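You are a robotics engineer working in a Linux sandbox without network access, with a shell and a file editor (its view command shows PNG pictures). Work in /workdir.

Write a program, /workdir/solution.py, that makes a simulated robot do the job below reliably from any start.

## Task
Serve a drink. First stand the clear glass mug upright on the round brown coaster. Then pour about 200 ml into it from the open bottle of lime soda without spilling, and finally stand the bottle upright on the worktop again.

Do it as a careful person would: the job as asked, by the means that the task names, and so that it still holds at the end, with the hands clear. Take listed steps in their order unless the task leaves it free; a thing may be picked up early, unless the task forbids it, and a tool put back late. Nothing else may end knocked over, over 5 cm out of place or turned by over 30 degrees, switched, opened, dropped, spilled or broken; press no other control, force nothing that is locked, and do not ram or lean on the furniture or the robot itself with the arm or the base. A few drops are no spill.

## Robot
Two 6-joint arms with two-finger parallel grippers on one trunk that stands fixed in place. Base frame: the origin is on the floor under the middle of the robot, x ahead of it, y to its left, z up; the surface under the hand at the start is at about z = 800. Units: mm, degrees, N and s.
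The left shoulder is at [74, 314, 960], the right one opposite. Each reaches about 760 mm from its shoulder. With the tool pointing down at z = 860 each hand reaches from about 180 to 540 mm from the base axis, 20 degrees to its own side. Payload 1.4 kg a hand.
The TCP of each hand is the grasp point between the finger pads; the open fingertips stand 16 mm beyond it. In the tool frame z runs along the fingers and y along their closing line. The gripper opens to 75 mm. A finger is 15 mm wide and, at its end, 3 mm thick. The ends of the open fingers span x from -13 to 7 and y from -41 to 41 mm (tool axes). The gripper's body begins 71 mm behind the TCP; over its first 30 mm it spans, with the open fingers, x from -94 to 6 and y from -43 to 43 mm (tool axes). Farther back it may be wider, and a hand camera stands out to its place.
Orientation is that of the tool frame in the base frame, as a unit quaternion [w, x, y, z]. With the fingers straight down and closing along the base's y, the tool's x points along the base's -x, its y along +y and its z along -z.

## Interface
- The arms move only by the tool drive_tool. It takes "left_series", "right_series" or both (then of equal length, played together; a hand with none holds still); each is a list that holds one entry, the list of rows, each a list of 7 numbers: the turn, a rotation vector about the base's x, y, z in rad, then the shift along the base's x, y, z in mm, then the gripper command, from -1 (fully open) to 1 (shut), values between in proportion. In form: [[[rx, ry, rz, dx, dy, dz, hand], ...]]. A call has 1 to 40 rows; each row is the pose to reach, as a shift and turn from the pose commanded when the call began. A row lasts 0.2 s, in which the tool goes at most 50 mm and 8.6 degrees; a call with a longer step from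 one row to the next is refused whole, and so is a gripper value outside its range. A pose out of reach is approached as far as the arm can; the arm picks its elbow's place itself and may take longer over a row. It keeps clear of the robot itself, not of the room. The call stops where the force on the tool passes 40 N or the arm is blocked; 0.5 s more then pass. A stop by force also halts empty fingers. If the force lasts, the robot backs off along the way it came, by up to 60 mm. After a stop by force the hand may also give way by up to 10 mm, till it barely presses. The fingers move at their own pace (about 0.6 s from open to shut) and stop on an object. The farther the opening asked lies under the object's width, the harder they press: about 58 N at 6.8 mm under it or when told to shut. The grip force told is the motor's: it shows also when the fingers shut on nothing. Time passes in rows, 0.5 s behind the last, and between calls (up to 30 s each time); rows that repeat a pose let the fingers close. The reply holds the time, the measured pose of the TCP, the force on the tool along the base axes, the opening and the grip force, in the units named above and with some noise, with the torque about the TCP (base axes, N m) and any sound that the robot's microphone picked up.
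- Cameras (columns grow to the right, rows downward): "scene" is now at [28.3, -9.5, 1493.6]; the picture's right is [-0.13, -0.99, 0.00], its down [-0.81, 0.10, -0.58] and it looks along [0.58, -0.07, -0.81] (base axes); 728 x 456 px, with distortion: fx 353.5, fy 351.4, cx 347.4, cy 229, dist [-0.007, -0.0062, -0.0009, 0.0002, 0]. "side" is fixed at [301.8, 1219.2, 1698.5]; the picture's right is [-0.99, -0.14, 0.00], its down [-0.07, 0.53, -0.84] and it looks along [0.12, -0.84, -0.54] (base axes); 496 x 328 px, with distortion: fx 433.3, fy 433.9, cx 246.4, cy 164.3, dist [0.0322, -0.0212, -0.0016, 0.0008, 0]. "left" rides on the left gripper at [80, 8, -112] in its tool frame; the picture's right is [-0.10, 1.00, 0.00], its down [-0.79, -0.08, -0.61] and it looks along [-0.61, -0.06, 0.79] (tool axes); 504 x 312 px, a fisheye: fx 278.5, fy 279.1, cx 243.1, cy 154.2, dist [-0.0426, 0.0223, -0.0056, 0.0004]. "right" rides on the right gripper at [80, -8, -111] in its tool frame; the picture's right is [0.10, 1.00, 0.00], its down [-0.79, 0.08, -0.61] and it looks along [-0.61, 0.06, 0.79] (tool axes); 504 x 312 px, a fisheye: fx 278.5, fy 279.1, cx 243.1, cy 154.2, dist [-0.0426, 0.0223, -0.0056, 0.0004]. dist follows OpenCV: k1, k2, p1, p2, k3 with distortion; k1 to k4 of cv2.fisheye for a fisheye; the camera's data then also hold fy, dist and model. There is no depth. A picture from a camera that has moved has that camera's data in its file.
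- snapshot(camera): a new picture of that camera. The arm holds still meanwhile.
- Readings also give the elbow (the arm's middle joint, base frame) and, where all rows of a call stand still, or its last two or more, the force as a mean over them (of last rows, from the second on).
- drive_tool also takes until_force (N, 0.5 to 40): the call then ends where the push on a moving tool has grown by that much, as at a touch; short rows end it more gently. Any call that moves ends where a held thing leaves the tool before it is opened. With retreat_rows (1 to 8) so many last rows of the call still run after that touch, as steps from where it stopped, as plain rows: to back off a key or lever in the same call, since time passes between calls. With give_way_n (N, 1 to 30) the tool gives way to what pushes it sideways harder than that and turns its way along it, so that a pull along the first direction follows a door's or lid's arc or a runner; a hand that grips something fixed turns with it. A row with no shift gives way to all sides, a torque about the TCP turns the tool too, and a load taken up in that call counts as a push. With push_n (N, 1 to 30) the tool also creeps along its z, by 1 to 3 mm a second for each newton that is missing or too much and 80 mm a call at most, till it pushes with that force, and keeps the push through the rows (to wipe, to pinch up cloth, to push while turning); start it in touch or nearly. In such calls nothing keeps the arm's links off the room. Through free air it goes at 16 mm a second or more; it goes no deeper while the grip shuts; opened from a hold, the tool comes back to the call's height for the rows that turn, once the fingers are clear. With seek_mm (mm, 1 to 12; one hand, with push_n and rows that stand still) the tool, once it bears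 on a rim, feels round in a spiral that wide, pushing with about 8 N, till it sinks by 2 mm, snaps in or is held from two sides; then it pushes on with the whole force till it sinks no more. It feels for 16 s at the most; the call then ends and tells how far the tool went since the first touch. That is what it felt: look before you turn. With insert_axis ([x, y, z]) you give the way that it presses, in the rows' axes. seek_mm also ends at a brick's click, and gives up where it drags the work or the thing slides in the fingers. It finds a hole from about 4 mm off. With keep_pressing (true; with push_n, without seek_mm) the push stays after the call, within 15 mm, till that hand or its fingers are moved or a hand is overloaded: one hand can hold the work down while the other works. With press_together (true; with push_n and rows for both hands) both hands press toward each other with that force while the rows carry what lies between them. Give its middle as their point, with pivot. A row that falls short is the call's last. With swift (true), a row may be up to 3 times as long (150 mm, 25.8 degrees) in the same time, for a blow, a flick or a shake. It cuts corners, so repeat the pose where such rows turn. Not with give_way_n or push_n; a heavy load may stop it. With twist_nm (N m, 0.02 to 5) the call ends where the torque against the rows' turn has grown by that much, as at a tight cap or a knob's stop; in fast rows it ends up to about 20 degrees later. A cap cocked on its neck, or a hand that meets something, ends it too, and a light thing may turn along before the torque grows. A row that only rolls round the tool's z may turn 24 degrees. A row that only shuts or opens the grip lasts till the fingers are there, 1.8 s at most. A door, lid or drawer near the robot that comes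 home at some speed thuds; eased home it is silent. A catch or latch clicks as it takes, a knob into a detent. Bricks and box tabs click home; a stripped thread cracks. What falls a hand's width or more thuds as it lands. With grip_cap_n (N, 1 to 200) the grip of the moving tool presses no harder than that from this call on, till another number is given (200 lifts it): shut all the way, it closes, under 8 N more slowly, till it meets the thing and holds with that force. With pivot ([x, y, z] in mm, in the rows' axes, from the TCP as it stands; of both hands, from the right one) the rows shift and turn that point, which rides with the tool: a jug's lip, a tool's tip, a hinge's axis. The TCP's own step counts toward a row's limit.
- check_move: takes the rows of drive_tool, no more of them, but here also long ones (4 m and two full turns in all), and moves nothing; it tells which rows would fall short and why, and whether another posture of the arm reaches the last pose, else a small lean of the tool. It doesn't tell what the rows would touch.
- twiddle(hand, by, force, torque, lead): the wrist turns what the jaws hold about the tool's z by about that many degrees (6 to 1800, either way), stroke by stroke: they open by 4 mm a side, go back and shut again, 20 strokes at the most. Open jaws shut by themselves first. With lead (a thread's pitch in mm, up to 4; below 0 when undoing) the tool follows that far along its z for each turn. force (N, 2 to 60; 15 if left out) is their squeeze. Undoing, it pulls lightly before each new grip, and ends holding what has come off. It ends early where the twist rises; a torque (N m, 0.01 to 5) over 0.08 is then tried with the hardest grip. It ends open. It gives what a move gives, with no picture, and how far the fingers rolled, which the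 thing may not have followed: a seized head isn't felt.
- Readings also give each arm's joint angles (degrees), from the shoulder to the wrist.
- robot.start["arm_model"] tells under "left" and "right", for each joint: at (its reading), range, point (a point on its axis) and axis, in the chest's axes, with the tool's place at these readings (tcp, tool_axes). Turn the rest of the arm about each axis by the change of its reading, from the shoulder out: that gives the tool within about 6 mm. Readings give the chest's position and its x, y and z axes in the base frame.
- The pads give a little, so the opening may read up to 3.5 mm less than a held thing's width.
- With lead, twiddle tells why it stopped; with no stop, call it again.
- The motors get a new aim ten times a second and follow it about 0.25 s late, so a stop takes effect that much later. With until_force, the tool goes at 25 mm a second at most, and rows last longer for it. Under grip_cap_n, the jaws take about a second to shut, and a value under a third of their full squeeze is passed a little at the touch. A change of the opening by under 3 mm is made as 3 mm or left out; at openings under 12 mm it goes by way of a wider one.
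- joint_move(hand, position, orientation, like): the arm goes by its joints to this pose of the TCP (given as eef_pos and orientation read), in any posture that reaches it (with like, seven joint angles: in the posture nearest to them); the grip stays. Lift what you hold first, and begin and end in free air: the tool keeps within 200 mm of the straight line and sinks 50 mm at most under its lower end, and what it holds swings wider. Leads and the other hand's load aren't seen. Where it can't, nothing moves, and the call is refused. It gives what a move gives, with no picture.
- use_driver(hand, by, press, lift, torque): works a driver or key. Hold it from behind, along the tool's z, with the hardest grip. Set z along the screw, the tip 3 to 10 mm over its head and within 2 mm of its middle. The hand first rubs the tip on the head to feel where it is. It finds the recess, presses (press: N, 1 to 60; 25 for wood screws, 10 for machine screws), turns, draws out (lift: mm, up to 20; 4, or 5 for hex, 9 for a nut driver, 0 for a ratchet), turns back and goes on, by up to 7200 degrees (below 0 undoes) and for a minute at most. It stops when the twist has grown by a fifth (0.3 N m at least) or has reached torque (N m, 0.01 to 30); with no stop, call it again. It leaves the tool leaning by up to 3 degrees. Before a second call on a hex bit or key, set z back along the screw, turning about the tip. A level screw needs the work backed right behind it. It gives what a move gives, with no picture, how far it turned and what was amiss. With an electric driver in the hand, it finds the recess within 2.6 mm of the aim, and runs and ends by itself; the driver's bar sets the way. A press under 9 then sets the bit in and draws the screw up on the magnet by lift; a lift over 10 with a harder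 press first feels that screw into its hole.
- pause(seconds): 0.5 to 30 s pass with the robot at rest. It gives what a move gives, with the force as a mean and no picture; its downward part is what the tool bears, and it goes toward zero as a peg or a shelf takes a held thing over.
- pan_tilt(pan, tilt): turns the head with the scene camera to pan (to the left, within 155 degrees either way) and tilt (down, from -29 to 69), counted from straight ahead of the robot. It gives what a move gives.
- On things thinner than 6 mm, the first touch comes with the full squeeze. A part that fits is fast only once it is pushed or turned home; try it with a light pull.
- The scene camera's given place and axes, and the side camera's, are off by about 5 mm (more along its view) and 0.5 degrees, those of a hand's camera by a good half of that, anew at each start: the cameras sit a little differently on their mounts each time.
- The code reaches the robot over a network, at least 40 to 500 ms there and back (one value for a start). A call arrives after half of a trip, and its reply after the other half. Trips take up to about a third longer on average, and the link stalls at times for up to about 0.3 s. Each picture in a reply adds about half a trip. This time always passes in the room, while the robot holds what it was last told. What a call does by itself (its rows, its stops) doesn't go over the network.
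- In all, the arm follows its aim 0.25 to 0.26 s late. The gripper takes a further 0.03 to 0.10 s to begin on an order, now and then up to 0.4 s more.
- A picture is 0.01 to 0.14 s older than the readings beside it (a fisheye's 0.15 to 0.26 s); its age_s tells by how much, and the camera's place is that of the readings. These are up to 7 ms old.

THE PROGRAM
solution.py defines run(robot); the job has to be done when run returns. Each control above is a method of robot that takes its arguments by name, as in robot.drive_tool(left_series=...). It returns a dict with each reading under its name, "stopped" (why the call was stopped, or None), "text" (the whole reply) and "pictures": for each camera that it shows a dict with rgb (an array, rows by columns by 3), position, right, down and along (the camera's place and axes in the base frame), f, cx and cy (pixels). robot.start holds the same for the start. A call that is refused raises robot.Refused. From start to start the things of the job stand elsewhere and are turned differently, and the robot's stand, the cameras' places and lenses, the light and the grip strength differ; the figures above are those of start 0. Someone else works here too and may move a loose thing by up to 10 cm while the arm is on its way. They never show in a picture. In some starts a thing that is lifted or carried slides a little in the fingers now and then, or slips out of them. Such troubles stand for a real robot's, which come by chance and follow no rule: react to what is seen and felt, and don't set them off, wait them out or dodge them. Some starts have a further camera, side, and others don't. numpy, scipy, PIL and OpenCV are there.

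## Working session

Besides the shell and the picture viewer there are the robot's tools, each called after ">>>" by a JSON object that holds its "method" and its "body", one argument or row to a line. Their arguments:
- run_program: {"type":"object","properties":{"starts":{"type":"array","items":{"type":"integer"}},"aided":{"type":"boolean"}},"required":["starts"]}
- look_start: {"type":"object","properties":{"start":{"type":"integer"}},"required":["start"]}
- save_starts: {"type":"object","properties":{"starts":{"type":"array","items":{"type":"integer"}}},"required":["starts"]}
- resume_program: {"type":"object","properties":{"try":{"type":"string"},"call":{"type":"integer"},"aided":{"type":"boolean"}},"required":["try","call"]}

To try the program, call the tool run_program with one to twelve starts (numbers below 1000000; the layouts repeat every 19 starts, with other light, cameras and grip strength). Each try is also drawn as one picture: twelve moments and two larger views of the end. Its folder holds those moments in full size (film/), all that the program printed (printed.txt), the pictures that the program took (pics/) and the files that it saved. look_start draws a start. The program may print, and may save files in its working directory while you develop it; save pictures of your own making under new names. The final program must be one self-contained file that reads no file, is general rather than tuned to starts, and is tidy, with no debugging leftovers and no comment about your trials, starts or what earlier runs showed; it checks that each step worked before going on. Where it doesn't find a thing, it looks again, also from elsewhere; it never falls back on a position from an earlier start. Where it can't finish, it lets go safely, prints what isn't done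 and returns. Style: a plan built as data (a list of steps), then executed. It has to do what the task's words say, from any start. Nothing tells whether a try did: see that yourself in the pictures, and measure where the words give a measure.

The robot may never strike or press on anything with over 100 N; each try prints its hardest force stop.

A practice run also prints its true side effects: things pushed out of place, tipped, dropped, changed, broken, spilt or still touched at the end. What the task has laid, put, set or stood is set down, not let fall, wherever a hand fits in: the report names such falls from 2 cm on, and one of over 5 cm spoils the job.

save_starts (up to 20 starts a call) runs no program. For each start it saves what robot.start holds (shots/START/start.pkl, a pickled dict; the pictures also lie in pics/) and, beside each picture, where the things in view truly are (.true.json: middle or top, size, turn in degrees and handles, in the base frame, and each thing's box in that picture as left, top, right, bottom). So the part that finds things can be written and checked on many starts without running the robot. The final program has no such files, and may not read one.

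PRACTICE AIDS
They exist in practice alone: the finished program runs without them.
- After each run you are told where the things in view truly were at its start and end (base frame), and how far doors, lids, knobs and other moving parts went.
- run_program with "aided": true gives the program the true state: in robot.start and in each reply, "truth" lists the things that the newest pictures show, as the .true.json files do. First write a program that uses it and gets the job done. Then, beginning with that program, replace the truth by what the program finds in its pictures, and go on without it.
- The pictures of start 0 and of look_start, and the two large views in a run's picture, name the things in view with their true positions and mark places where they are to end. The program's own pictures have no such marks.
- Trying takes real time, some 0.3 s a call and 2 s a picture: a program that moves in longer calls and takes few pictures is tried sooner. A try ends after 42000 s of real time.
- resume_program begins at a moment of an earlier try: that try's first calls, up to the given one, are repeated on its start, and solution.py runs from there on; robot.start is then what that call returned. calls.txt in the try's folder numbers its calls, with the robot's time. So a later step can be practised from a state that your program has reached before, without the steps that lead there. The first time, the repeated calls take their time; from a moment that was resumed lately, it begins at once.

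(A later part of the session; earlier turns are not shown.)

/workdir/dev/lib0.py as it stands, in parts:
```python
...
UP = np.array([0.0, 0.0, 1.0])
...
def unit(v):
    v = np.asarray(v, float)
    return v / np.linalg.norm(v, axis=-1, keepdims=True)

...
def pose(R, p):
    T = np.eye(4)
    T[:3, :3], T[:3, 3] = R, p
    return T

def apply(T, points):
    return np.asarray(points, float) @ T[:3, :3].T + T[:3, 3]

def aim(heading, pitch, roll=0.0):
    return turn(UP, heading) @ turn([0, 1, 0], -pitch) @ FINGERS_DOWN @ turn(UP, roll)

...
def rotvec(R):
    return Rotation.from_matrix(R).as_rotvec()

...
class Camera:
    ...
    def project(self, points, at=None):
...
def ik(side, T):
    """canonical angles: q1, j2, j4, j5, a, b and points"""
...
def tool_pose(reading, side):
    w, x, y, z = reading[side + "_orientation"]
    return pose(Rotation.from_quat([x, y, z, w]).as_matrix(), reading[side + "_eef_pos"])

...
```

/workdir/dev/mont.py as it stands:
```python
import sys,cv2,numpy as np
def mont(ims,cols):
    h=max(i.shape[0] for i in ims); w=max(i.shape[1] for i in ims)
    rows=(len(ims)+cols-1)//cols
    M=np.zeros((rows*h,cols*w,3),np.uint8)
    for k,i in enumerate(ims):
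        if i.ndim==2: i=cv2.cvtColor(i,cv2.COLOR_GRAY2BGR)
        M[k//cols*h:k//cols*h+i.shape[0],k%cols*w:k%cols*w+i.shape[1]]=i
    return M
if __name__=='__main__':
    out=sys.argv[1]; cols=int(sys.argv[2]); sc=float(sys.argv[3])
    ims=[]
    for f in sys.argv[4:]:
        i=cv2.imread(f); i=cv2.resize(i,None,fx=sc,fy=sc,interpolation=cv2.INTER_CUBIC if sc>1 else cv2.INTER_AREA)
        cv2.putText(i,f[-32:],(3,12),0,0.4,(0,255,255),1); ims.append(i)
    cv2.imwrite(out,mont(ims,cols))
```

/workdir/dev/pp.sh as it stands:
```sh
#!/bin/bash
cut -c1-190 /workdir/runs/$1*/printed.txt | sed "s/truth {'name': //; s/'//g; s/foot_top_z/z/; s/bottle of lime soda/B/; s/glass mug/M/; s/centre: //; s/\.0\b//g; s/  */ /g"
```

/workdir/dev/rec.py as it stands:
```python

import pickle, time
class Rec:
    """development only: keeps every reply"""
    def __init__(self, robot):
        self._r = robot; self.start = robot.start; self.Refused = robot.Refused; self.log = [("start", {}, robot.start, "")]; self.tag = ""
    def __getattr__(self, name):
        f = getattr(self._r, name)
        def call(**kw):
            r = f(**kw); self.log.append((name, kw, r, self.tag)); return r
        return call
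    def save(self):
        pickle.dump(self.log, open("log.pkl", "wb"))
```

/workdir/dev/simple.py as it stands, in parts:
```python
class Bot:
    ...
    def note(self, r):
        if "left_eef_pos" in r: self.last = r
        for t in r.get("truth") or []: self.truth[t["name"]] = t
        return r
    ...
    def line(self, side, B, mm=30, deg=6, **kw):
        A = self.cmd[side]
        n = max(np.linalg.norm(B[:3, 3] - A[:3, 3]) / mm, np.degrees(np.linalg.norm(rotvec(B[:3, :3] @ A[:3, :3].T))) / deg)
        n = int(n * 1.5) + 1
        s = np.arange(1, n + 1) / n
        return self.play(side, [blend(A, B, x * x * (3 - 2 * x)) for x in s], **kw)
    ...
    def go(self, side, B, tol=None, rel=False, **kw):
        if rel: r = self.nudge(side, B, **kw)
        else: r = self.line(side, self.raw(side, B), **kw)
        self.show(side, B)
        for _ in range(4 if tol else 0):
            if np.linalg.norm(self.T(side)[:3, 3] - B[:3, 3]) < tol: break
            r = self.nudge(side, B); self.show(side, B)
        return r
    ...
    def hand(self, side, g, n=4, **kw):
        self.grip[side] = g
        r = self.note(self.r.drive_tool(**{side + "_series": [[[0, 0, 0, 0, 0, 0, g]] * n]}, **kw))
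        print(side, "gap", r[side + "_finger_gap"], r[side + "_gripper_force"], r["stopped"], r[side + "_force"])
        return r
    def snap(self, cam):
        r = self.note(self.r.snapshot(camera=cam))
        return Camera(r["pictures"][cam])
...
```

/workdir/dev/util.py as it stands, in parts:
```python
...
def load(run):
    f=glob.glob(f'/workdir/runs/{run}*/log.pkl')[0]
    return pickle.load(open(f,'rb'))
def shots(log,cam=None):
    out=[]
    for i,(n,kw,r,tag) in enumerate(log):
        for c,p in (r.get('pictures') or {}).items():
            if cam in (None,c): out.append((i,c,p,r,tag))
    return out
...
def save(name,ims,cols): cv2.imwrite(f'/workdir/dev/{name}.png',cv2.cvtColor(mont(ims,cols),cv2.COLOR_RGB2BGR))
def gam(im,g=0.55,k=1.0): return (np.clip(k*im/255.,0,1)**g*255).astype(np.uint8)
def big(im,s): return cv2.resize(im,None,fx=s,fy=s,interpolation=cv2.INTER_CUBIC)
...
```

>>> {"method": "run_program", "body": {
  "starts": [1],
  "aided": true
}}

```text
start 1: the program ran to its end; ended at 226 s after 178 calls; force stops 0; side effects: soda bottle broken; picture: runs/004_start1/film.png
truly, at the start (base frame, mm): glass mug middle [531.0, 318.0, 847.0], turned 59.0 degrees; coaster middle [550.0, 85.0, 803.0], turned 49.0 degrees; bottle of lime soda middle [435.0, -179.0, 907.0], turned -103.0 degrees; main worktop top [625.0, 0.0, 800.0], turned 0.0 degrees; bottle cap middle [600.0, -170.0, 808.0], turned 0.0 degrees; top drawer middle [445.0, -280.0, 636.0], slid to 0.0 (shut 0.0, open 360.0); grey and yellow cloth middle [707.0, -417.0, 825.0], its own corners [[696.0, -466.0, 804.0], [822.0, -407.0, 805.0], [777.0, -529.0, 805.0], [544.0, -424.0, 806.0]], 34% lying open; kitchen scale tare button middle [594.0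, 435.0, 819.0], slid to -0.0 (shut 0.0, open 2.0); kitchen scale middle [680.0, 490.0, 809.0], turned -90.0 degrees; kettle switch middle [748.0, -64.0, 838.0], turned to 0.0 degrees (shut 0.0, open 14.0); right burner cap middle [545.0, 905.0, 841.0], turned 0.0 degrees; right pan support middle [545.0, 905.0, 835.0], turned 0.0 degrees
truly, at the end (base frame, mm): glass mug middle [578.0, 94.0, 853.0], turned 39.0 degrees; coaster middle [552.0, 85.0, 803.0], turned 50.0 degrees; bottle of lime soda middle [461.0, -168.0, 907.0], turned -103.0 degrees; main worktop top [625.0, 0.0, 800.0], turned 0.0 degrees; bottle cap middle [600.0, -170.0, 808.0], turned 0.0 degrees; top drawer middle [445.0, -280.0, 636.0], slid to 0.0 (shut 0.0, open 360.0); kitchen scale tare button middle [594.0, 435.0, 819.0], slid to -0.0 (shut 0.0, open 2.0); kettle switch middle [748.0, -64.0, 838.0], turned to 0.0 degrees (shut 0.0, open 14.0); teaspoon middle [800.0, 280.0, 807.0], turned 84.0 degrees; grey and yellow cloth middle [707.0, -417.0, 825.0], its own corners [[696.0, -466.0, 804.0], [822.0, -407.0, 805.0], [777.0, -529.0, 805.0], [544.0, -424.0, 806.0]], 34% lying open; kitchen scale middle [680.0, 490.0, 809.0], turned -90.0 degrees
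truly, parts that move: top drawer slides from 0 (shut) to 360 (open) mm: 0 at the start, 0 to 0 on the way, 0 at the end; kitchen scale tare button slides from 0 (shut) to 2 (open) mm: -0 at the start, -0 to -0 on the way, -0 at the end; kettle switch turns from 0 (shut) to 14 (open) degrees: 0 at the start, 0 to 0 on the way, 0 at the end; electric kettle lid turns from 0 (shut) to 82 (open) degrees: -0 at the start, -0 to -0 on the way, -0 at the end; dial turns from 0 (shut) to 355 (open) degrees: 0 at the start, 0 to 0 on the way, 0 at the end
920.] err [ 1.1  0.8 11. ] [ 1.6 -1.7 -0.1] F [-2.1, -1.3, 3.3] gap 53.4
   truth {'name': 'bottle of lime soda', 'centre': [617.0, -23.0, 930.0], 'yaw': -127.0, 'tilt': 78, 'foot_top_z': [865.0, 996.0]}
right t=167.2 to [604. -28. 923.] err [ 0.8  1.5 11.7] [ 1.  -1.8 -0.1] F [-4.0, -3.1, 4.5] gap 53.4
   truth {'name': 'bottle of lime soda', 'centre': [617.0, -22.0, 934.0], 'yaw': -131.0, 'tilt': 81, 'foot_top_z': [874.0, 995.0]}
right t=173.4 to [604. -28. 926.] err [ 0.8  0.8 10.5] [ 0.9 -1.5 -0.1] F [-2.6, -2.1, 5.9] gap 51.8
   truth {'name': 'bottle of lime soda', 'centre': [618.0, -23.0, 937.0], 'yaw': -134.0, 'tilt': 83, 'foot_top_z': [880.0, 994.0]}
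right t=179.7 to [604. -28. 928.] err [1.3 0.8 9.4] [ 0.9 -1.5 -0.2] F [-3.0, -0.1, 8.9] gap 51.8
   truth {'name': 'bottle of lime soda', 'centre': [618.0, -22.0, 940.0], 'yaw': -137.0, 'tilt': 85, 'foot_top_z': [886.0, 993.0]}
right t=192.8 to [589.   3. 931.] err [ 13.6 -15.1 -24.7] [-10.9   6.1   0.6] F [-1.4, -1.7, 0.4] gap 51.8
right t=199.3 to [ 429. -178.  925.] err [-13.9  10.8 -17.7] [0.6 3.9 3.4] F [3.3, 2.9, -2.5] gap 51.8
right t=200.4 to [ 429. -178.  925.] err [ -9.9   0.8 -17.6] [-0.4  3.5  0.9] F [-0.2, 1.2, -5.4] gap 51.8
right t=201.7 to [ 429. -178.  925.] err [ -5.7  -6.1 -16.1] [-1.5  3.  -0.7] F [-1.6, 0.8, -1.3] gap 51.8
right t=202.8 to [ 429. -178.  925.] err [ 1.  -3.4 -2.8] [-0.7  0.3 -0.7] F [0.7, 0.8, -4.4] gap 51.8
right t=203.8 to [ 429. -178.  925.] err [ 1.3 -0.5 -0.6] [-0.2 -0.  -0.3] F [0.7, -1.0, -3.1] gap 51.8
   lower: gap 12.0 z 919.6 cmd 968.8 [0.2, 0.9, -0.5]
   lower: gap 7.0 z 912.2 cmd 960.9 [0.3, -0.3, 0.6]
   lower: gap 0.0 z 910.2 cmd 957.9 [-0.3, 0.6, 0.9]
   lower: gap -2.0 z 908.9 cmd 954.9 [-4.2, 0.0, 1.6]
   lower: gap -4.0 z 908.9 cmd 951.9 [-0.9, -0.7, 1.8]
   lower: gap -4.0 z 908.7 cmd 948.9 [-0.1, -0.4, 2.6]
   lower: gap -4.0 z 908.5 cmd 945.9 [-0.3, -0.4, 2.2]
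   lower: gap -3.0 z 908.6 cmd 942.9 [-1.5, -1.1, 3.2]
   lower: gap -3.0 z 908.4 cmd 939.9 [-0.5, -0.9, 1.9]
   lower: gap -3.0 z 908.1 cmd 936.9 [-0.5, -0.4, 4.0]
   lower: gap -3.0 z 907.9 cmd 933.9 [-0.3, -0.7, 5.3]
   lower: gap -3.0 z 907.6 cmd 930.9 [-0.2, -0.8, 3.1]
   lower: gap -2.0 z 907.4 cmd 927.9 [-0.1, -0.9, 3.6]
right gap 74.9 0.0 None [-1.2, -0.9, 3.5]
right t=225.6 to [ 321. -214.  940.] err [-0.1  0.5 -2.7] [ 0.1  0.2 -0.2] F [-0.5, 2.7, -3.8] gap 74.9
   truth {'name': 'glass mug', 'centre': [578.0, 94.0, 853.0], 'yaw': 39.0, 'tilt': 0, 'foot_top_z': [806.0, 900.0]}
```

```bash
cd /workdir; dev/pp.sh 004 | sed -n 12,100p | cut -c1-120;  python3 - <<'E'
import sys,time; sys.path.insert(0,'dev')
from util import *; from lib0 import *
log=load('004')
ims=[]
S=[s for s in shots(log,'left') if s[4].startswith('pour') or s[4]=='back']
for i,c,p,r,tag in S:
    if tag in('pour55','pour60','pour64','pour70','pour76','pour84') :
        im=gam(p['rgb'],.7)[::-1,::-1][70:312,100:400].copy(); cv2.putText(im,f'{i} {tag}',(3,12),0,.45,(255,255,0)); ims.append(big(im,1.25))
save('m1',ims,4)
E
```

```text
left t=21.9 to [511. 263. 933.] err [-0.7 -0.3 1.5] [-0.3 -0.4 -0.1] F [-3.9, -0.2, -1.7] gap 74.9
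calib left [ 0.56 11037. 11.78] [-0.89 -1.35 -2.18] [-8.8 -0.9 -2. ]
left gap 45.1 0 None [-3.9, 1.2, -1.9]
left t=27 to [511. 263. 883.] err [ 2.3 -1.2 5.3] [-0.3 -0.6 -0.2] F [1.1, 0.9, 0.9] gap 45.1
left t=28 to [511. 263. 883.] err [ 1.2 0.9 -1. ] [ 0.1 0. -0. ] F [-4.1, 0, 1.1] gap 45.1
 M, [531, 318, 847], yaw: 59, tilt: 0, z: [800, 894]}
left gap 5.4 54.2 None [0.5, 1.1, 1.2]
 M, [531, 317, 848], yaw: 60, tilt: 1, z: [800, 896]}
left t=32.8 to [513. 263. 906.] err [ -9.2 1.1 -22.2] [ 0.3 3. -0. ] F [-0.2, -0.6, -5] gap 5.4
left t=34 to [513. 263. 906.] err [-4.7 -0.5 -3.9] [ 0. 1.9 -0.2] F [7.5, -0.7, -3.8] gap 5.4
left t=35 to [513. 263. 906.] err [1.3 0.6 1. ] [-0.2 -0.1 -0.1] F [-0.6, 0, -2.3] gap 5.4
 M, [531, 316, 872], yaw: 60, tilt: 1, z: [824, 919]}
left t=39.5 to [526. 49. 906.] err [0.8 6.3 6.1] [-0.5 -0.9 0.5] F [-4.4, 2.5, -3.3] gap 5.4
 M, [565, 101, 877], yaw: 36, tilt: 1, z: [828, 925]}
left t=40.7 to [526. 49. 906.] err [0.3 0.3 0.1] [-0.2 -0. -0.2] F [-8.3, 5.4, -2.5] gap 5.4
 M, [565, 95, 870], yaw: 35, tilt: 1, z: [822, 919]}
 lower: gap 16 z 898 cmd 907.5 [-0.2, -0.2, -0.3]
 lower: gap 7 z 889.6 cmd 899.6 [3.5, -1.4, 0.6]
 lower: gap 0 z 889.2 cmd 896.6 [1.5, -0.5, 0.8]
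 lower: gap 0 z 889 cmd 893.6 [1.5, 0, 1.7]
 lower: gap 0 z 889.1 cmd 890.6 [1.9, 0.1, 3.3]
 lower: gap 0 z 889 cmd 887.6 [2.2, -1.4, 4]
left gap 45.4 0.1 None [0.5, -0.3, 0.1]
 M, [573, 91, 853], yaw: 35, tilt: 0, z: [806, 900]}
left t=53.7 to [532. 47. 969.] err [ -0.4 1. -10.2] [ 0.5 0.9 -0. ] F [-0.4, 0.3, -2.9] gap 45.4
left gap 74.9 0.1 None [1.2, -0.6, -1.6]
left t=57.9 to [413. 142. 920.] err [ 1.2 -1.7 -2.1] [-0. 0.3 -0.1] F [4.3, -2.8, 1] gap 74.9
calib left [ 0.6 13082. 13.82] [-1.31 -0.92 -1.42] [-9.3 -1.6 1.5]
 M, [573, 91, 853], yaw: 35, tilt: 0, z: [806, 900]}
right t=62.4 to [ 302. -220. 1000.] err [ 0.1 -1.7 0.5] [ 0.1 0.5 -0.4] F [1.4, -0.5, 2.5] gap 74.9
right gap 74.9 0 None [1.8, -0.7, 2.4]
bottle fit [ 1.1 7.9 11.8] [0.7 0.8] 0.9964513778686523
right t=65.4 to [ 321. -214. 950.] err [ 0.1 -0.6 2.3] [-0.2 -0.1 -0.2] F [-1.5, -3.4, 2.3] gap 74.9
right gap 74.9 0.1 None [0.4, -1.5, 2.3]
bottle fit [-4.7 -0.3 4.5] [0.6 0.5] 0.9487698674201965
right t=68.2 to [ 359. -201. 922.] err [ 1.1 -0.8 0.2] [ 0.2 -0.3 -0. ] F [-1.7, -0.5, 1.9] gap 74.9
right gap 74.9 0 None [-1.2, -1.3, 1]
bottle fit [-2. -1.1 1.9] [-0.8 0.8] 0.8597503304481506
right t=70.7 to [ 359. -201. 922.] err [1.2 0.6 0.5] [ 0.3 -0.3 0. ] F [3.2, 0.7, -0.3] gap 74.9
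right gap 74.9 0 None [2.9, -1, -1.6]
bottle fit [-0.2 0.2 0.5] [-0.7 0.7] 0.8686527609825134
right t=74.8 to [ 429. -178. 904.] err [-3.5 -0.9 -2.7] [-0.1 0.6 0.1] F [-0.5, -1.6, 1.1] gap 74.9
right t=75.8 to [ 429. -178. 904.] err [-0.9 -0.4 -0.1] [-0. 0.2 0.1] F [-3.1, -2, 1.3] gap 74.9
 B, [435, -179, 907], yaw: -103, tilt: 0, z: [800, 1014]}
right gap 54.1 46.1 None [-3.4, -2.3, 1.7]
 B, [435, -178, 907], yaw: -103, tilt: 0, z: [800, 1014]}
right t=80.5 to [ 429. -178. 925.] err [ -4.9 -2.2 -18.3] [-1.2 3. 0. ] F [0.7, 0.4, -6.4] gap 53.8
right t=81.5 to [ 429. -178. 925.] err [ -6. -1.6 -17.3] [-1.3 3.3 -0. ] F [1.8, 0.6, -7.2] gap 53.8
right t=82.4 to [ 429. -178. 925.] err [ -2.3 -0.7 -10.1] [-0.9 2.1 -0. ] F [-3.3, -2.9, -7] gap 53.8
right t=83.4 to [ 429. -178. 925.] err [ 0.7 0.4 -1.7] [-0.2 0.3 -0.2] F [-1.1, -1.3, -4.1] gap 53.8
 B, [434, -178, 923], yaw: -103, tilt: 1, z: [815, 1030]}
right t=89.6 to [589. 3. 931.] err [ 3.7 -2.7 0.2] [ 0.6 -1.6 0.1] F [-4.5, -3.7, -3.9] gap 53.8
 B, [599, -2, 929], yaw: -95, tilt: 3, z: [820, 1038]}
right t=95.7 to [603. -26. 918.] err [2.6 3.1 0.3] [ 1.6 -1. -2.7] F [-2.7, -2.3, -3.1] gap 53.8
right t=100.6 to [603. -26. 914.] err [1.2 3.3 0.8] [ 0.7 -0.3 0.7] F [2.1, 1.2, -3.5] gap 53.8
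 B, [611, -21, 910], yaw: -100, tilt: 50, z: [808, 1013]}
right t=108.1 to [603. -25. 909.] err [ 0.4 -0.2 4.5] [ 0.6 -0.3 1.1] F [-0.4, -0.7, -2.7] gap 53.8
 B, [612, -25, 910], yaw: -103, tilt: 55, z: [813, 1007]}
right t=115.5 to [602. -24. 905.] err [-0.4 -2.4 -1. ] [-0.5 0.2 0.4] F [-1, -2.4, -2] gap 53.8
 B, [611, -26, 901], yaw: -106, tilt: 61, z: [811, 991]}
right t=122.1 to [603. -25. 908.] err [1.2 0. 3.5] [ 0.7 -0.9 0.2] F [-4, -3.7, -1.7] gap 53.8
 B, [614, -24, 908], yaw: -110, tilt: 64, z: [822, 994]}
right t=128.5 to [603. -26. 910.] err [1.4 1.3 5.3] [ 1. -0.6 0.6] F [0, -1.5, -1.9] gap 53.8
 B, [615, -24, 912], yaw: -112, tilt: 67, z: [829, 994]}
right t=135.2 to [604. -27. 912.] err [1. 2.1 8. ] [ 0.7 -0.9 0.7] F [-4.4, -2.8, 0] gap 53.8
 B, [616, -23, 917], yaw: -116, tilt: 70, z: [840, 995]}
right t=141.4 to [604. -27. 914.] err [1.1 1.6 9.1] [ 1.3 -1.3 0.4] F [-2.9, -1.9, 2.5] gap 53.8
 B, [616, -23, 920], yaw: -119, tilt: 72, z: [846, 995]}
right t=147.7 to [604. -27. 915.] err [ 0.8 1.7 10.9] [ 1.5 -1.8 0.1] F [-2.4, -1.8, 2.8] gap 53.8
 B, [616, -23, 924], yaw: -122, tilt: 74, z: [853, 996]}
right t=154.1 to [604. -28. 917.] err [ 0.6 1.3 10.7] [ 2. -1.6 -0.1] F [-3.2, -1.3, 1.5] gap 53.8
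 B, [616, -23, 927], yaw: -124, tilt: 76, z: [858, 996]}
right t=160.7 to [604. -28. 920.] err [ 1.1 0.8 11. ] [ 1.6 -1.7 -0.1] F [-2.1, -1.3, 3.3] gap 53.4
 B, [617, -23, 930], yaw: -127, tilt: 78, z: [865, 996]}
right t=167.2 to [604. -28. 923.] err [ 0.8 1.5 11.7] [ 1. -1.8 -0.1] F [-4, -3.1, 4.5] gap 53.4
 B, [617, -22, 934], yaw: -131, tilt: 81, z: [874, 995]}
right t=173.4 to [604. -28. 926.] err [ 0.8 0.8 10.5] [ 0.9 -1.5 -0.1] F [-2.6, -2.1, 5.9] gap 51.8
 B, [618, -23, 937], yaw: -134, tilt: 83, z: [880, 994]}
right t=179.7 to [604. -28. 928.] err [1.3 0.8 9.4] [ 0.9 -1.5 -0.2] F [-3, -0.1, 8.9] gap 51.8
 B, [618, -22, 940], yaw: -137, tilt: 85, z: [886, 993]}
right t=192.8 to [589. 3. 931.] err [ 13.6 -15.1 -24.7] [-10.9 6.1 0.6] F [-1.4, -1.7, 0.4] gap 51.8
right t=199.3 to [ 429. -178. 925.] err [-13.9 10.8 -17.7] [0.6 3.9 3.4] F [3.3, 2.9, -2.5] gap 51.8
right t=200.4 to [ 429. -178. 925.] err [ -9.9 0.8 -17.6] [-0.4 3.5 0.9] F [-0.2, 1.2, -5.4] gap 51.8
right t=201.7 to [ 429. -178. 925.] err [ -5.7 -6.1 -16.1] [-1.5 3. -0.7] F [-1.6, 0.8, -1.3] gap 51.8
right t=202.8 to [ 429. -178. 925.] err [ 1. -3.4 -2.8] [-0.7 0.3 -0.7] F [0.7, 0.8, -4.4] gap 51.8
right t=203.8 to [ 429. -178. 925.] err [ 1.3 -0.5 -0.6] [-0.2 -0. -0.3] F [0.7, -1, -3.1] gap 51.8
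 lower: gap 12 z 919.6 cmd 968.8 [0.2, 0.9, -0.5]
 lower: gap 7 z 912.2 cmd 960.9 [0.3, -0.3, 0.6]
 lower: gap 0 z 910.2 cmd 957.9 [-0.3, 0.6, 0.9]
```

View /workdir/dev/m1.png

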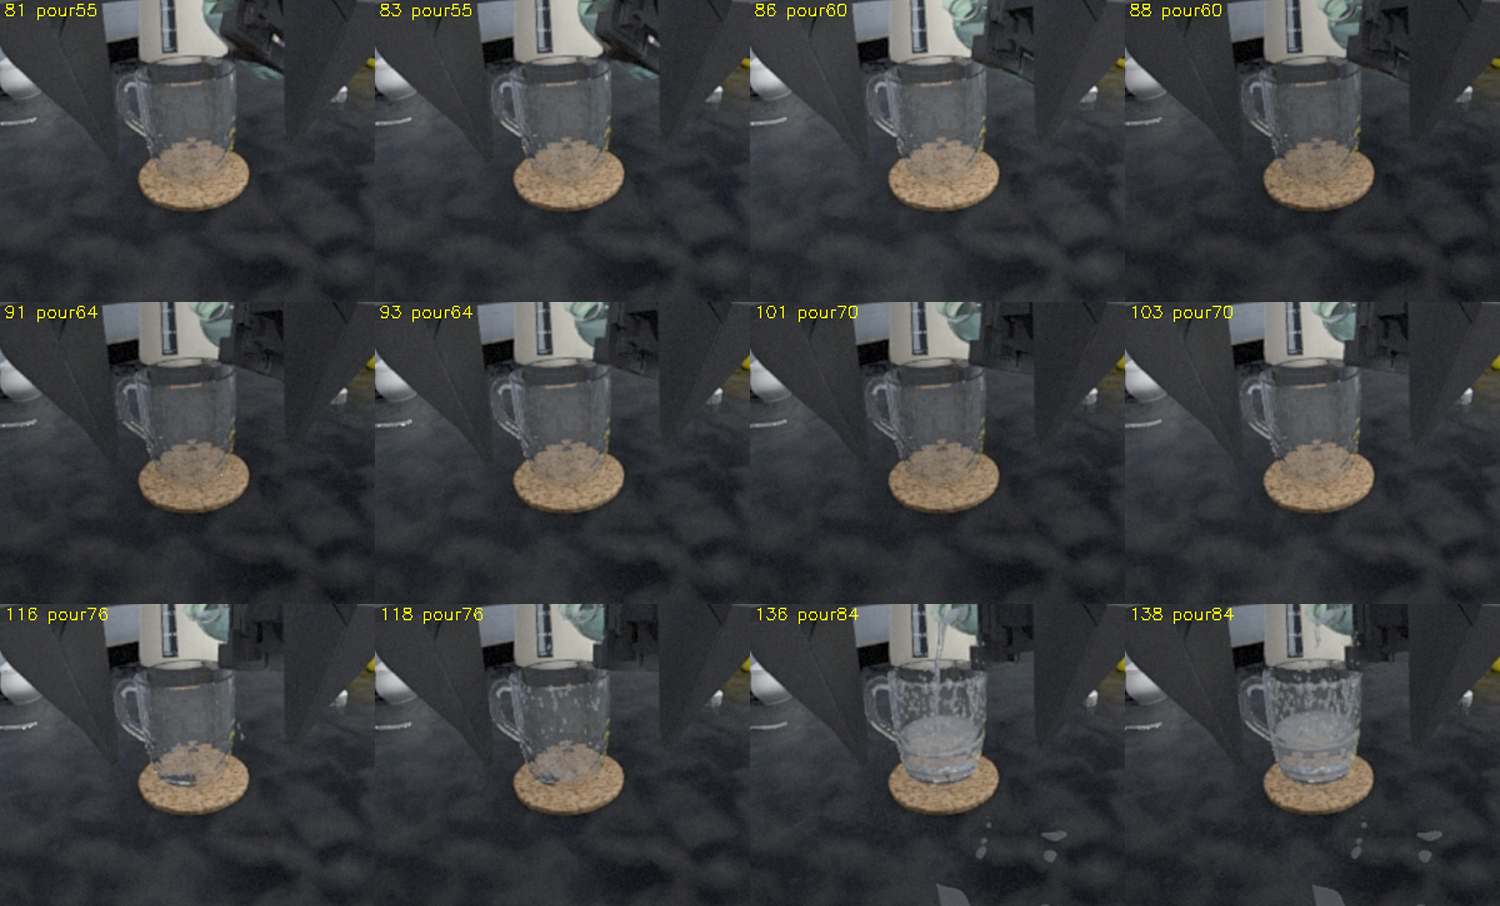

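```bash
cd /workdir; python3 - <<'E'
import sys,time; sys.path.insert(0,'dev')
from util import *; from lib0 import *
log=load('004')
ims=[]
S=[s for s in shots(log,'left') if s[4] in('pour78','pour80','pour82','pour84','back')]
for i,c,p,r,tag in [S[k] for k in(0,2,3,4,6,8)]:
    im=big(gam(p['rgb'],.7,1.2)[::-1,::-1][40:260,190:340].copy(),2.5); cv2.putText(im,f'{i} {tag}',(3,12),0,.45,(255,255,0)); ims.append(im)
S=[s for s in shots(log,'scene') if s[4] in('pour60','pour84')]
for i,c,p,r,tag in S:
    im=big(gam(p['rgb'],.7)[120:300,250:400].copy(),2.5); ims.append(im)
save('m1',ims,4)
E
```

```text
(no output)
```

View /workdir/dev/m1.png

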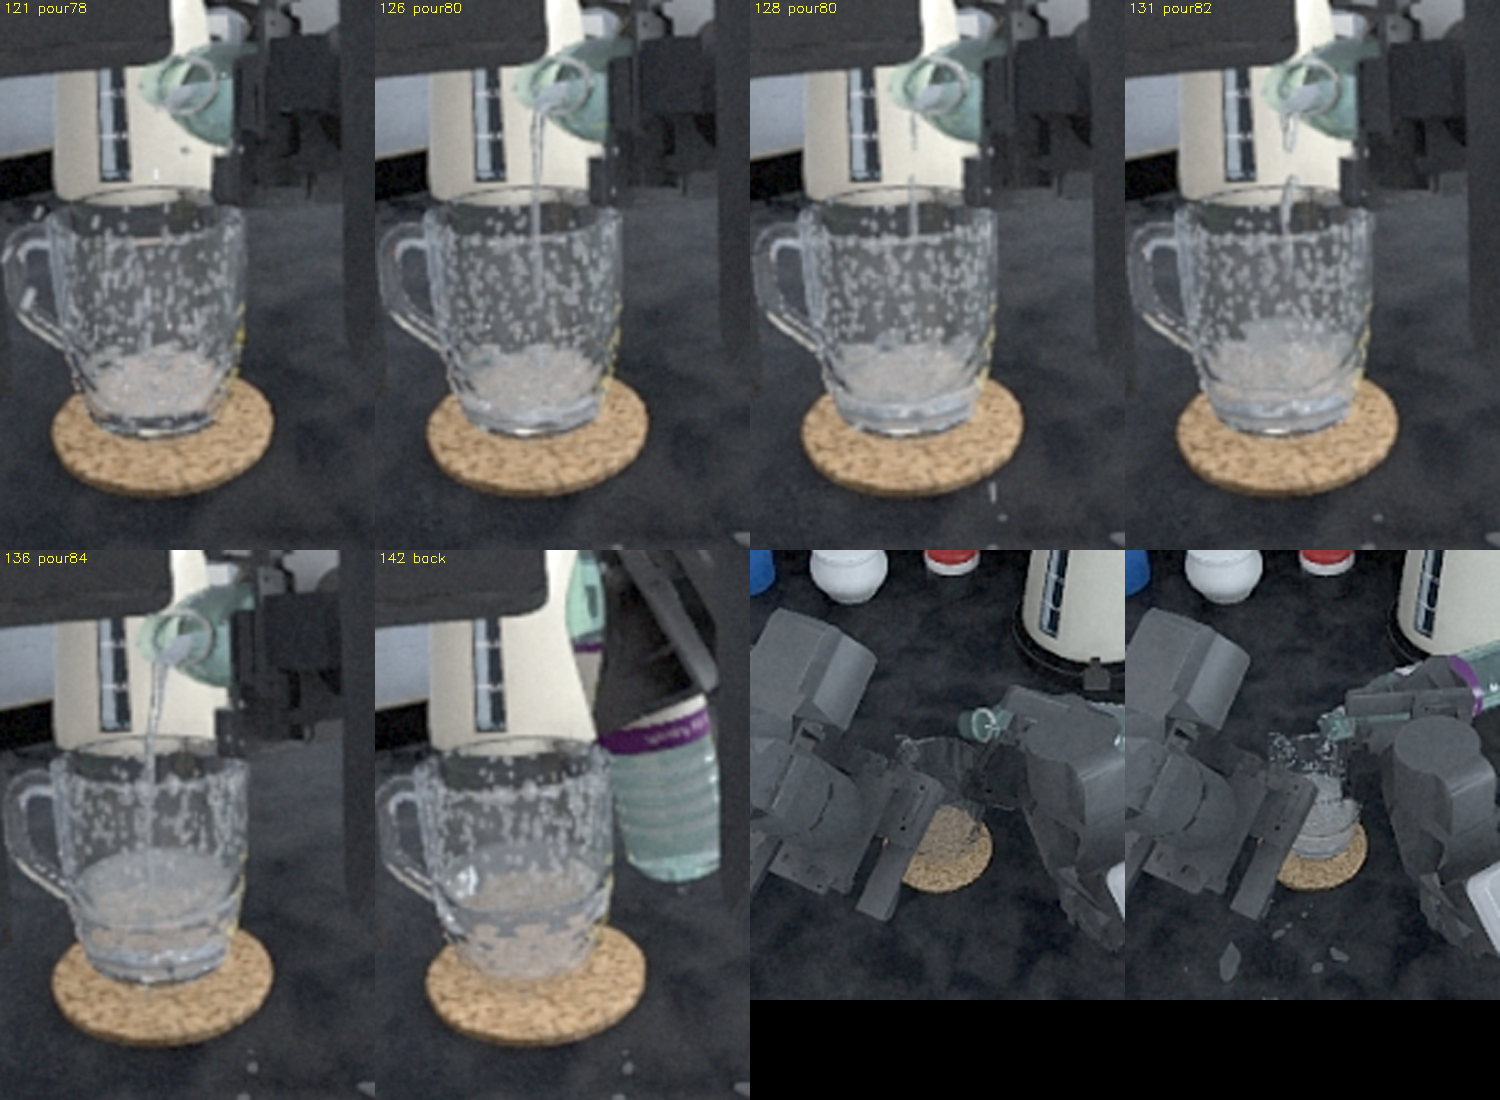

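```bash
cd /workdir; cat > dev/kin.py <<'E'

class Chain:
    """The joints of one arm, from robot.start["arm_model"]."""
    def __init__(self, start, side):
        model = start["arm_model"][side]
        real = [i for i, a in enumerate(model["axis"]) if np.any(a)]
        chest = pose(np.array(start["chest axes"], float).T, start["chest position"])
        self.real = real
        self.at = np.radians(model["at"])[real]
        self.limits = np.radians(model["range"])[real]
        self.points = apply(chest, np.array(model["point"])[real])
        self.axes = unit(np.array(model["axis"])[real] @ chest[:3, :3].T)
        self.tool = chest @ pose(Rotation.from_matrix(np.array(model["tool_axes"]).T).as_matrix(), model["tcp"])
    def forward(self, q):
        T, points, axes = np.eye(4), [], []
        for R, p, a in zip(Rotation.from_rotvec(self.axes * (q - self.at)[:, None]).as_matrix(), self.points, self.axes):
            points.append(apply(T, p)); axes.append(T[:3, :3] @ a)
            T = T @ pose(R, p - R @ p)
        return T @ self.tool, np.array(points), np.array(axes)
    def solve(self, target, q):
        for _ in range(25):
            T, points, axes = self.forward(q)
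            miss = np.r_[target[:3, 3] - T[:3, 3], 200 * rotvec(target[:3, :3] @ T[:3, :3].T)]
            if np.linalg.norm(miss) < 0.05: break
            J = np.vstack([np.cross(axes, T[:3, 3] - points).T, 200 * axes.T])
            move = J.T @ np.linalg.solve(J @ J.T + 25 * np.eye(6), miss)
            q = np.clip(q + move * min(1, 0.4 / np.abs(move).max()), *self.limits.T)
        return q, np.linalg.norm(miss)
E
cat dev/base.py dev/reg.py dev/see.py dev/kin.py > dev/lib0.py
python3 - <<'E'
import sys,time; sys.path.insert(0,'dev')
from util import *; from lib0 import *
for run in ('004',):
  log=load(run); st=log[0][2]
  for side in('left','right'):
    C=Chain(st,side); cmd=tool_pose(st,side); q=C.at
    print(side,np.array(st['arm_model'][side]['tool_axes']).shape, C.tool[:3,3]-cmd[:3,3], np.degrees(rotvec(C.tool[:3,:3]@cmd[:3,:3].T)))
    k=0
    for i,(n,kw,r,tag) in enumerate(log):
        if n=='drive_tool' and side+'_series' in kw:
            row=kw[side+'_series'][0][-1]
            if not any(row[:6]): continue
            cmd=pose(Rotation.from_rotvec(row[:3]).as_matrix()@cmd[:3,:3],cmd[:3,3]+row[3:6])
            q0=q; H=tool_pose(r,side); qm,_=C.solve(H,np.radians(r[side+'_joint angles'])[C.real]); q,_=C.solve(cmd,qm)
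            T,P,A=C.forward(qm); c=T[:3,3]
            lever=np.einsum('ij,ij->i',A,np.cross(c-P,-UP))
            k+=1
            if side=='left' or k<24 or k%3==0: print(i,'gap%3.0f'%r[side+'_finger_gap'],'dq',np.degrees(qm-q).round(1),'moved',np.sign(np.degrees(q-q0).round()).astype(int),'lever',lever.round().astype(int))
E
```

```text
left (3, 3) [0.2 0.  0.1] [-0.09  0.01 -0.01]
1 gap 75 dq [ 0.1  0.4  0.8 -0.3  0.   0.1] moved [ 0 -1 -1  1  0  0] lever [  0 331 221 -30 -34   0]
3 gap 75 dq [-0.4  0.3  0.   0.  -0.6 -0.6] moved [ 1 -1  1 -1 -1  1] lever [  0 258 283  40   1   0]
8 gap 75 dq [-0.5 -0.4  0.3  0.6 -0.1  0.1] moved [ 1  1 -1 -1  0  0] lever [  0 367 311  60   0   0]
11 gap 75 dq [-0.3 -0.6 -0.6  0.6 -0.4 -0.2] moved [ 1  1  1 -1  1  1] lever [  0 445 370 127  -4   0]
13 gap 75 dq [-0.1 -0.5  0.5 -0.5 -0.3  0.1] moved [ 0  0 -1  1  0  0] lever [  0 442 368 125  -4   0]
16 gap 45 dq [ 0.  -0.8 -0.1  0.3 -0.4  0.1] moved [ 0  1  1 -1  0  0] lever [  0 444 353 125  -4   0]
17 gap 45 dq [-0.1 -0.5 -0.4  0.2 -0.4 -0. ] moved [0 0 1 0 0 0] lever [  0 443 349 123  -5   1]
21 gap  5 dq [ 0.1  1.3  1.2 -0.2 -0.2  0.4] moved [ 0 -1 -1  1  0  0] lever [  0 433 341 112  -5   1]
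22 gap  5 dq [ 0.1  1.5  0.8  1.8 -0.4  0.3] moved [ 0 -1 -1  0  0  0] lever [  0 438 352 116  -5   1]
23 gap  5 dq [-0.1  1.5  0.5  2.  -0.8  0.2] moved [ 0  0  1 -1  0  0] lever [  0 444 359 124  -4   0]
25 gap  5 dq [-0.2  0.1  1.4  1.5 -0.5  0.5] moved [ 1  1 -1  1 -1 -1] lever [  0 514 372 127  -3   1]
27 gap  5 dq [-0.3  0.1  1.5  1.3 -0.8  0.4] moved [ 1  1 -1  1  0  0] lever [  0 516 369 123  -3   1]
31 gap  5 dq [-0.3  0.1  0.2  2.3 -0.8  0.4] moved [ 0  1  1 -1  0  0] lever [  0 518 368 124  -3   0]
33 gap  5 dq [-0.3  0.2  0.2  2.2 -0.8  0.4] moved [ 0  0  1 -1  0  0] lever [  0 519 366 124  -3   0]
35 gap  5 dq [-0.2  0.1 -0.1  2.4 -0.7  0.4] moved [ 0  0  0 -1  0  0] lever [  0 520 367 125  -3   1]
37 gap  5 dq [-0.3 -0.1 -0.3  2.4 -0.7  0.4] moved [ 0  0  0 -1  0  0] lever [  0 521 368 127  -3   1]
39 gap  5 dq [-0.3 -0.2 -0.7  2.7 -0.7  0.4] moved [ 0  0  0 -1  0  0] lever [  0 522 368 128  -3   1]
41 gap  5 dq [-0.3 -0.6 -0.6  2.6 -0.6  0.2] moved [ 0  0  0 -1  0  0] lever [  0 522 369 129  -3   1]
44 gap 45 dq [-0.1  0.7  0.7 -0.4 -0.1 -0.1] moved [ 0 -1 -1  1 -1  0] lever [  0 521 377 125  -3   1]
46 gap 75 dq [ 0.1  0.7 -0.4 -0.  -0.1  0.1] moved [-1 -1  1  0 -1 -1] lever [  0 376 319  76   1   0]
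right (3, 3) [ 0.  -0.2  0.1] [-0.07 -0.05 -0.02]
2 gap 75 dq [ 0.   0.1  0.7 -0.4  0.1  0. ] moved [ 0 -1 -1  1  0  0] lever [  0 319 209 -43  -1   0]
4 gap 75 dq [ 0.2  0.7 -0.3  0.4  0.3 -0.2] moved [-1 -1  1 -1  0  0] lever [  0 264 259  16  -1   0]
48 gap 75 dq [-0.6  0.3 -0.5  0.7 -0.3  0.1] moved [ 1 -1  1 -1 -1 -1] lever [  0 235 421 171   2   1]
51 gap 75 dq [ 0.  -0.2 -0.5  0.7  0.3 -0.1] moved [ 1 -1  1 -1  1  1] lever [  0 259 460 211  -2   1]
54 gap 75 dq [-0.4 -0.3 -0.1  0.1 -0.1 -0.1] moved [ 0  1  1 -1  0  0] lever [  0 296 426 227  -1   1]
57 gap 75 dq [-0.3  0.4 -0.1 -0.9 -0.1  0.1] moved [ 0 -1  0  1  0  0] lever [  0 294 430 227  -1   1]
60 gap 75 dq [-0.2 -0.2  0.5 -0.3 -0.2  0.2] moved [-1  1 -1 -1  0  0] lever [  0 363 374 225  -1   1]
61 gap 75 dq [-0.3 -0.6  0.5  0.2 -0.5  0.2] moved [ 0  0 -1 -1  0  0] lever [  0 366 376 226  -1   1]
65 gap 54 dq [-0.2  1.   0.9  1.4 -0.1  0.1] moved [ 0 -1 -1  1  0  0] lever [  0 361 390 220  -1   1]
66 gap 54 dq [0.  1.6 1.4 3.9 0.1 0.1] moved [ 0 -1 -1 -1  0  0] lever [  0 360 392 220  -1   1]
67 gap 54 dq [ 0.1  1.6  1.5  6.   0.3 -0.1] moved [ 0  0 -1 -1  0  0] lever [  0 364 397 222  -1   1]
68 gap 54 dq [ 0.3  1.5  1.5  6.4  0.6 -0.2] moved [ 0  0  0 -1  0  0] lever [  0 367 401 225  -1   1]
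70 gap 54 dq [-0.1  1.1  2.2  4.6  0.1  0.1] moved [ 1  1 -1  1  1  0] lever [  0 590 440 228  -3   1]
72 gap 54 dq [-0.2  1.1  1.7  6.  -0.9  1.5] moved [ 1  1  0 -1  1 -1] lever [  0 585 412 213 -12  31]
75 gap 54 dq [ 0.1  1.7  0.9  5.6 -0.4  1.5] moved [-1  0  1 -1 -1 -1] lever [  0 584 410 217 -11  34]
80 gap 54 dq [-0.1  1.1  1.1  5.5 -0.9  1.9] moved [ 0  1  1 -1  1 -1] lever [  0 581 406 216 -10  37]
85 gap 54 dq [-0.2  0.8  1.5  5.9 -0.7  1.8] moved [ 1  1  0 -1  1 -1] lever [  0 579 396 213 -11  39]
90 gap 54 dq [-0.2  0.8  1.6  4.8 -0.4  1.9] moved [ 0  1 -1 -1  1 -1] lever [  0 580 395 213  -8  40]
95 gap 54 dq [-0.2  0.7  1.3  4.4 -0.7  2.4] moved [ 0  0  0  0  0 -1] lever [  0 581 395 213  -7  41]
100 gap 54 dq [-0.2  0.2  1.   4.1 -1.   2.5] moved [ 0  1  0 -1  1 -1] lever [  0 581 395 213  -6  42]
105 gap 54 dq [-0.2 -0.1  0.7  2.9 -1.3  2.8] moved [ 0  1  0  0  1 -1] lever [  0 580 393 212  -4  42]
110 gap 54 dq [-0.1 -0.4  0.4  1.3 -1.2  3. ] moved [ 0  1  0  0  1 -1] lever [  0 580 391 211  -3  42]
115 gap 54 dq [ 0.  -0.7  0.1 -0.2 -1.   3.7] moved [ 0  0  0  1  0 -1] lever [  0 579 390 211  -2  43]
120 gap 53 dq [ 0.1 -1.1 -0.2 -1.6 -0.9  4. ] moved [ 0  0  0  1  0 -1] lever [  0 579 390 210  -1  43]
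135 gap 52 dq [ 0.2 -2.5 -0.9 -5.4 -0.9  3.4] moved [ 0  1  0  1  0 -1] lever [  0 579 388 209   0  44]
145 gap 52 dq [ 0.5  0.6  0.4  1.5 -0.8  0.6] moved [-1  0 -1 -1  1 -1] lever [  0 358 392 220   0   1]
148 gap 52 dq [-0.1  1.   1.2  4.2  0.5 -0.4] moved [0 0 0 0 0 1] lever [  0 368 402 226  -1   1]
154 gap 52 dq [-0.   0.1  0.4  4.9  0.3 -0.3] moved [ 0  1  0 -1  0  0] lever [  0 370 381 227  -1   1]
160 gap 52 dq [-0.   0.1  0.2  3.6  0.1 -0.3] moved [ 0  1  0 -1  0  0] lever [  0 374 372 230  -1   1]
166 gap 52 dq [-0.1 -0.5 -0.   2.5  0.1 -0.4] moved [ 0  1  0 -1  0  0] lever [  0 376 363 232  -1   1]
172 gap 52 dq [-0.  -0.6 -0.2  1.   0.3 -0.3] moved [ 0  1  0 -1  0  0] lever [  0 379 353 234  -1   1]
```

```bash
cd /workdir; cat > dev/e3.py <<'E'

def main(b):
    for s in ("left", "right"):
        T = b.T(s); T[2, 3] += 100; r = b.go(s, T)
    b.go("right", pose(aim(0, 30), [380, -300, 1100]))
    b.note(b.r.pan_tilt(pan=-15, tilt=35))
    for roll, g in ((0, -1), (50, -1), (-40, -1), (-100, -1), (100, -1)):
        b.go("right", pose(aim(80, 88, roll), [360, 70, 1200]), tol=3); b.snap("scene")
    b.go("right", pose(aim(80, 88, 0), [360, 70, 1200]), tol=3)
    b.go("left", pose(aim(-60, 52), [260, 130, 1160])); b.snap("left"); b.snap("right")
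    for g in (-0.5, 0, 0.5, 1): b.hand("right", g); b.snap("right")
E
cat dev/lib0.py dev/rec.py dev/simple.py dev/e3.py > solution.py
python3 - <<'E'
import sys,time; sys.path.insert(0,'dev')
from util import *; from lib0 import *
for roll in (0,50,-40,-100,100): print(ik('right',pose(aim(80, 88, roll), [360, 70, 1200])))
print(ik('left',pose(aim(-60, 52), [260, 130, 1160])))
E
sed -i 's/b.go("left", pose(aim(-60, 52), \[260, 130, 1160\])); b.snap("left"); //' solution.py
```

```text
[37.48 -0.52 97.46 -4.23 42.49  1.83]
[ 33.49   4.3   96.04  -7.43  46.47 -47.89]
[ 41.17  -4.83 103.98  -6.58  38.8   41.61]
[ 43.17  -7.11 115.5  -15.9   36.81 101.5 ]
[ 32.32   5.75 102.67 -15.45  47.64 -97.8 ]
[-28.47 -24.77  92.7   64.58 -24.34 -20.7 ]
```

>>> {"method": "run_program", "body": {
  "starts": [0]
}}

```text
start 0: the program ran to its end; ended at 66 s after 33 calls; force stops 0; side effects: none; picture: runs/005_start0/film.png
truly, at the start (base frame, mm): glass mug middle [596.0, 353.0, 847.0], turned 87.0 degrees; coaster middle [460.0, 65.0, 803.0], turned -48.0 degrees; bottle of lime soda middle [453.0, -174.0, 907.0], turned -36.0 degrees; main worktop top [725.0, 0.0, 800.0], turned 0.0 degrees; top drawer middle [545.0, -280.0, 636.0], slid to 0.0 (shut 0.0, open 360.0); bottle cap middle [700.0, -170.0, 808.0], turned 0.0 degrees; grey and yellow cloth middle [807.0, -417.0, 825.0], its own corners [[796.0, -466.0, 804.0], [922.0, -407.0, 805.0], [877.0, -529.0, 805.0], [644.0, -424.0, 806.0]], 34% lying open; kitchen scale tare button middle [694.0, 435.0, 819.0], slid to -0.0 (shut 0.0, open 2.0)
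truly, at the end (base frame, mm): glass mug middle [596.0, 353.0, 847.0], turned 87.0 degrees; coaster middle [460.0, 65.0, 803.0], turned -48.0 degrees; bottle of lime soda middle [453.0, -174.0, 907.0], turned -36.0 degrees; main worktop top [725.0, 0.0, 800.0], turned 0.0 degrees
truly, parts that move: top drawer slides from 0 (shut) to 360 (open) mm: 0 at the start, 0 to 0 on the way, 0 at the end; kitchen scale tare button slides from 0 (shut) to 2 (open) mm: -0 at the start, -0 to -0 on the way, -0 at the end
left t=1.9 to [281. 579. 989.] err [ 0.4 -1.2 -4.4] [-0.5  0.3  0.1] F [-1.4, -2.9, -2.7] gap 75.0
right t=4.2 to [ 396. -302.  984.] err [-0.2 -0.1 -4.1] [-0.   0.7 -0.1] F [-2.1, 1.1, -3.3] gap 75.0
right t=6.9 to [ 380. -300. 1100.] err [ 0.2 -1.  -3. ] [-0.   0.9  0.1] F [1.8, 0.1, 1.4] gap 75.0
right t=14.5 to [ 360.   70. 1200.] err [-0.9 -3.5 -1.3] [-0.2  0.6 -0.5] F [-3.1, -1.3, -1.4] gap 75.0
right t=15.6 to [ 360.   70. 1200.] err [ 0.3  0.3 -1.9] [0.1 0.4 0.1] F [-3.1, -3.0, -3.7] gap 75.0
right t=19.9 to [ 360.   70. 1200.] err [-2.1 -0.1  4.3] [ 0.2 -0.7  0.1] F [-1.4, -0.2, 0.0] gap 75.0
right t=21.1 to [ 360.   70. 1200.] err [0.1 0.2 0.8] [ 0.1 -0.  -0. ] F [-3.6, 0.3, -0.5] gap 75.0
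right t=27.4 to [ 360.   70. 1200.] err [ 2.   0.8 -2.7] [-0.3  0.9 -0.1] F [4.7, 3.6, 3.4] gap 75.0
right t=28.6 to [ 360.   70. 1200.] err [ 1.2  0.3 -1.8] [-0.1  0.1  0.2] F [1.2, 0.7, 1.6] gap 75.0
right t=33.4 to [ 360.   70. 1200.] err [ 1.5  1.1 -2.4] [-0.5  0.6 -0. ] F [1.8, 1.9, 1.2] gap 75.0
right t=34.5 to [ 360.   70. 1200.] err [ 0.   0.2 -1.2] [ 0.  -0.1  0.1] F [3.9, 3.9, 2.6] gap 75.0
right t=38.1 to [ 360.   70. 1200.] err [-2.6 -0.3  4.2] [ 25.2 142.1  -4. ] F [-0.8, 0.8, 1.6] gap 75.0
right t=39.9 to [ 360.   70. 1200.] err [-2.8 -1.4  6.8] [ 25.6 140.9  -2. ] F [-1.6, 0.8, 1.9] gap 75.0
right t=41.7 to [ 360.   70. 1200.] err [-2.  -1.2  5.3] [ 26.1 140.   -0.6] F [-0.5, 0.8, 1.8] gap 75.0
right t=43.4 to [ 360.   70. 1200.] err [-1.6 -1.6  5.4] [ 25.9 139.    1.4] F [0.3, -0.5, 4.0] gap 75.0
right t=45.2 to [ 360.   70. 1200.] err [-0.6 -2.   5.7] [ 26.3 137.9   3. ] F [-0.8, 0.3, 0.9] gap 75.0
right t=52.6 to [ 360.   70. 1200.] err [-10.7  -7.1  23.6] [-1.3 -9.8 -3.4] F [-4.7, -2.2, -3.6] gap 75.0
right t=54.1 to [ 360.   70. 1200.] err [-0.9 -0.3 -1.1] [-0.6  0.3  0.2] F [-1.9, -1.6, -0.9] gap 75.0
right gap 55.9 0.1 None [-1.6, -2.3, -1.0]
right gap 38.1 0.1 None [-2.1, -1.0, -1.0]
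right gap 19.0 0.1 None [-1.9, -0.5, -0.4]
right gap 0.0 44.6 None [-1.5, -0.6, -1.4]
```

```bash
cd /workdir; python3 - <<'E'
import sys,time; sys.path.insert(0,'dev')
from util import *; from lib0 import *
log=load('005'); ims=[]
dR=Rotation.from_rotvec(np.radians([-0.07,-2.85,-2.19])).as_matrix()
for n,(i,c,p,r,tag) in enumerate(shots(log,'scene')[1:]):
    H=tool_pose(log[i-1][2],'right'); H=pose(H[:3,:3]@dR,H[:3,3]+[2,6,3]); cam=Camera(p)
    e=(cam.pose[:3,3]-H[:3,3])@H[:3,:3]; print(n,e)
    if n not in(1,2): continue
    s=2.2
    a,z=np.meshgrid(np.arange(-150,130,1/s) if n==1 else np.arange(-110,110,1/s),np.arange(-290,40,1/s),indexing='ij')
    P=np.stack([a,0*a,z],-1) if n==1 else np.stack([0*a-44,a,z],-1)
    uv=cam.project(apply(H,P)).astype(np.float32); im=gam(cv2.remap(cam.rgb,uv[...,0],uv[...,1],cv2.INTER_LINEAR),.6)
    for k in range(-280,40,20): x=int((k+290)*s); cv2.line(im,(x,0),(x,6),(255,255,0)); cv2.putText(im,str(k),(x-12,18),0,.35,(255,255,0))
    for k in range(-140,130,20): y=int((k-a.min())*s); cv2.line(im,(0,y),(6,y),(255,255,0)); cv2.putText(im,str(k),(8,y+3),0,.35,(255,255,0))
    if n==1:
        for x,zz in((0,0),(80,-111),(-94,-71),(6,-71),(-44,-166)): cv2.circle(im,(int((zz+290)*s),int((x+150)*s)),3,(255,0,0),-1)
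    ims.append(im)
save('m1',ims,2)
E
```

```text
0 [-332.11  288.64 -147.84]
1 [   2.4   431.91 -164.45]
2 [-442.09   11.35 -142.85]
3 [-232.1  -370.76 -153.21]
4 [ -89.69 -432.53 -120.39]
```

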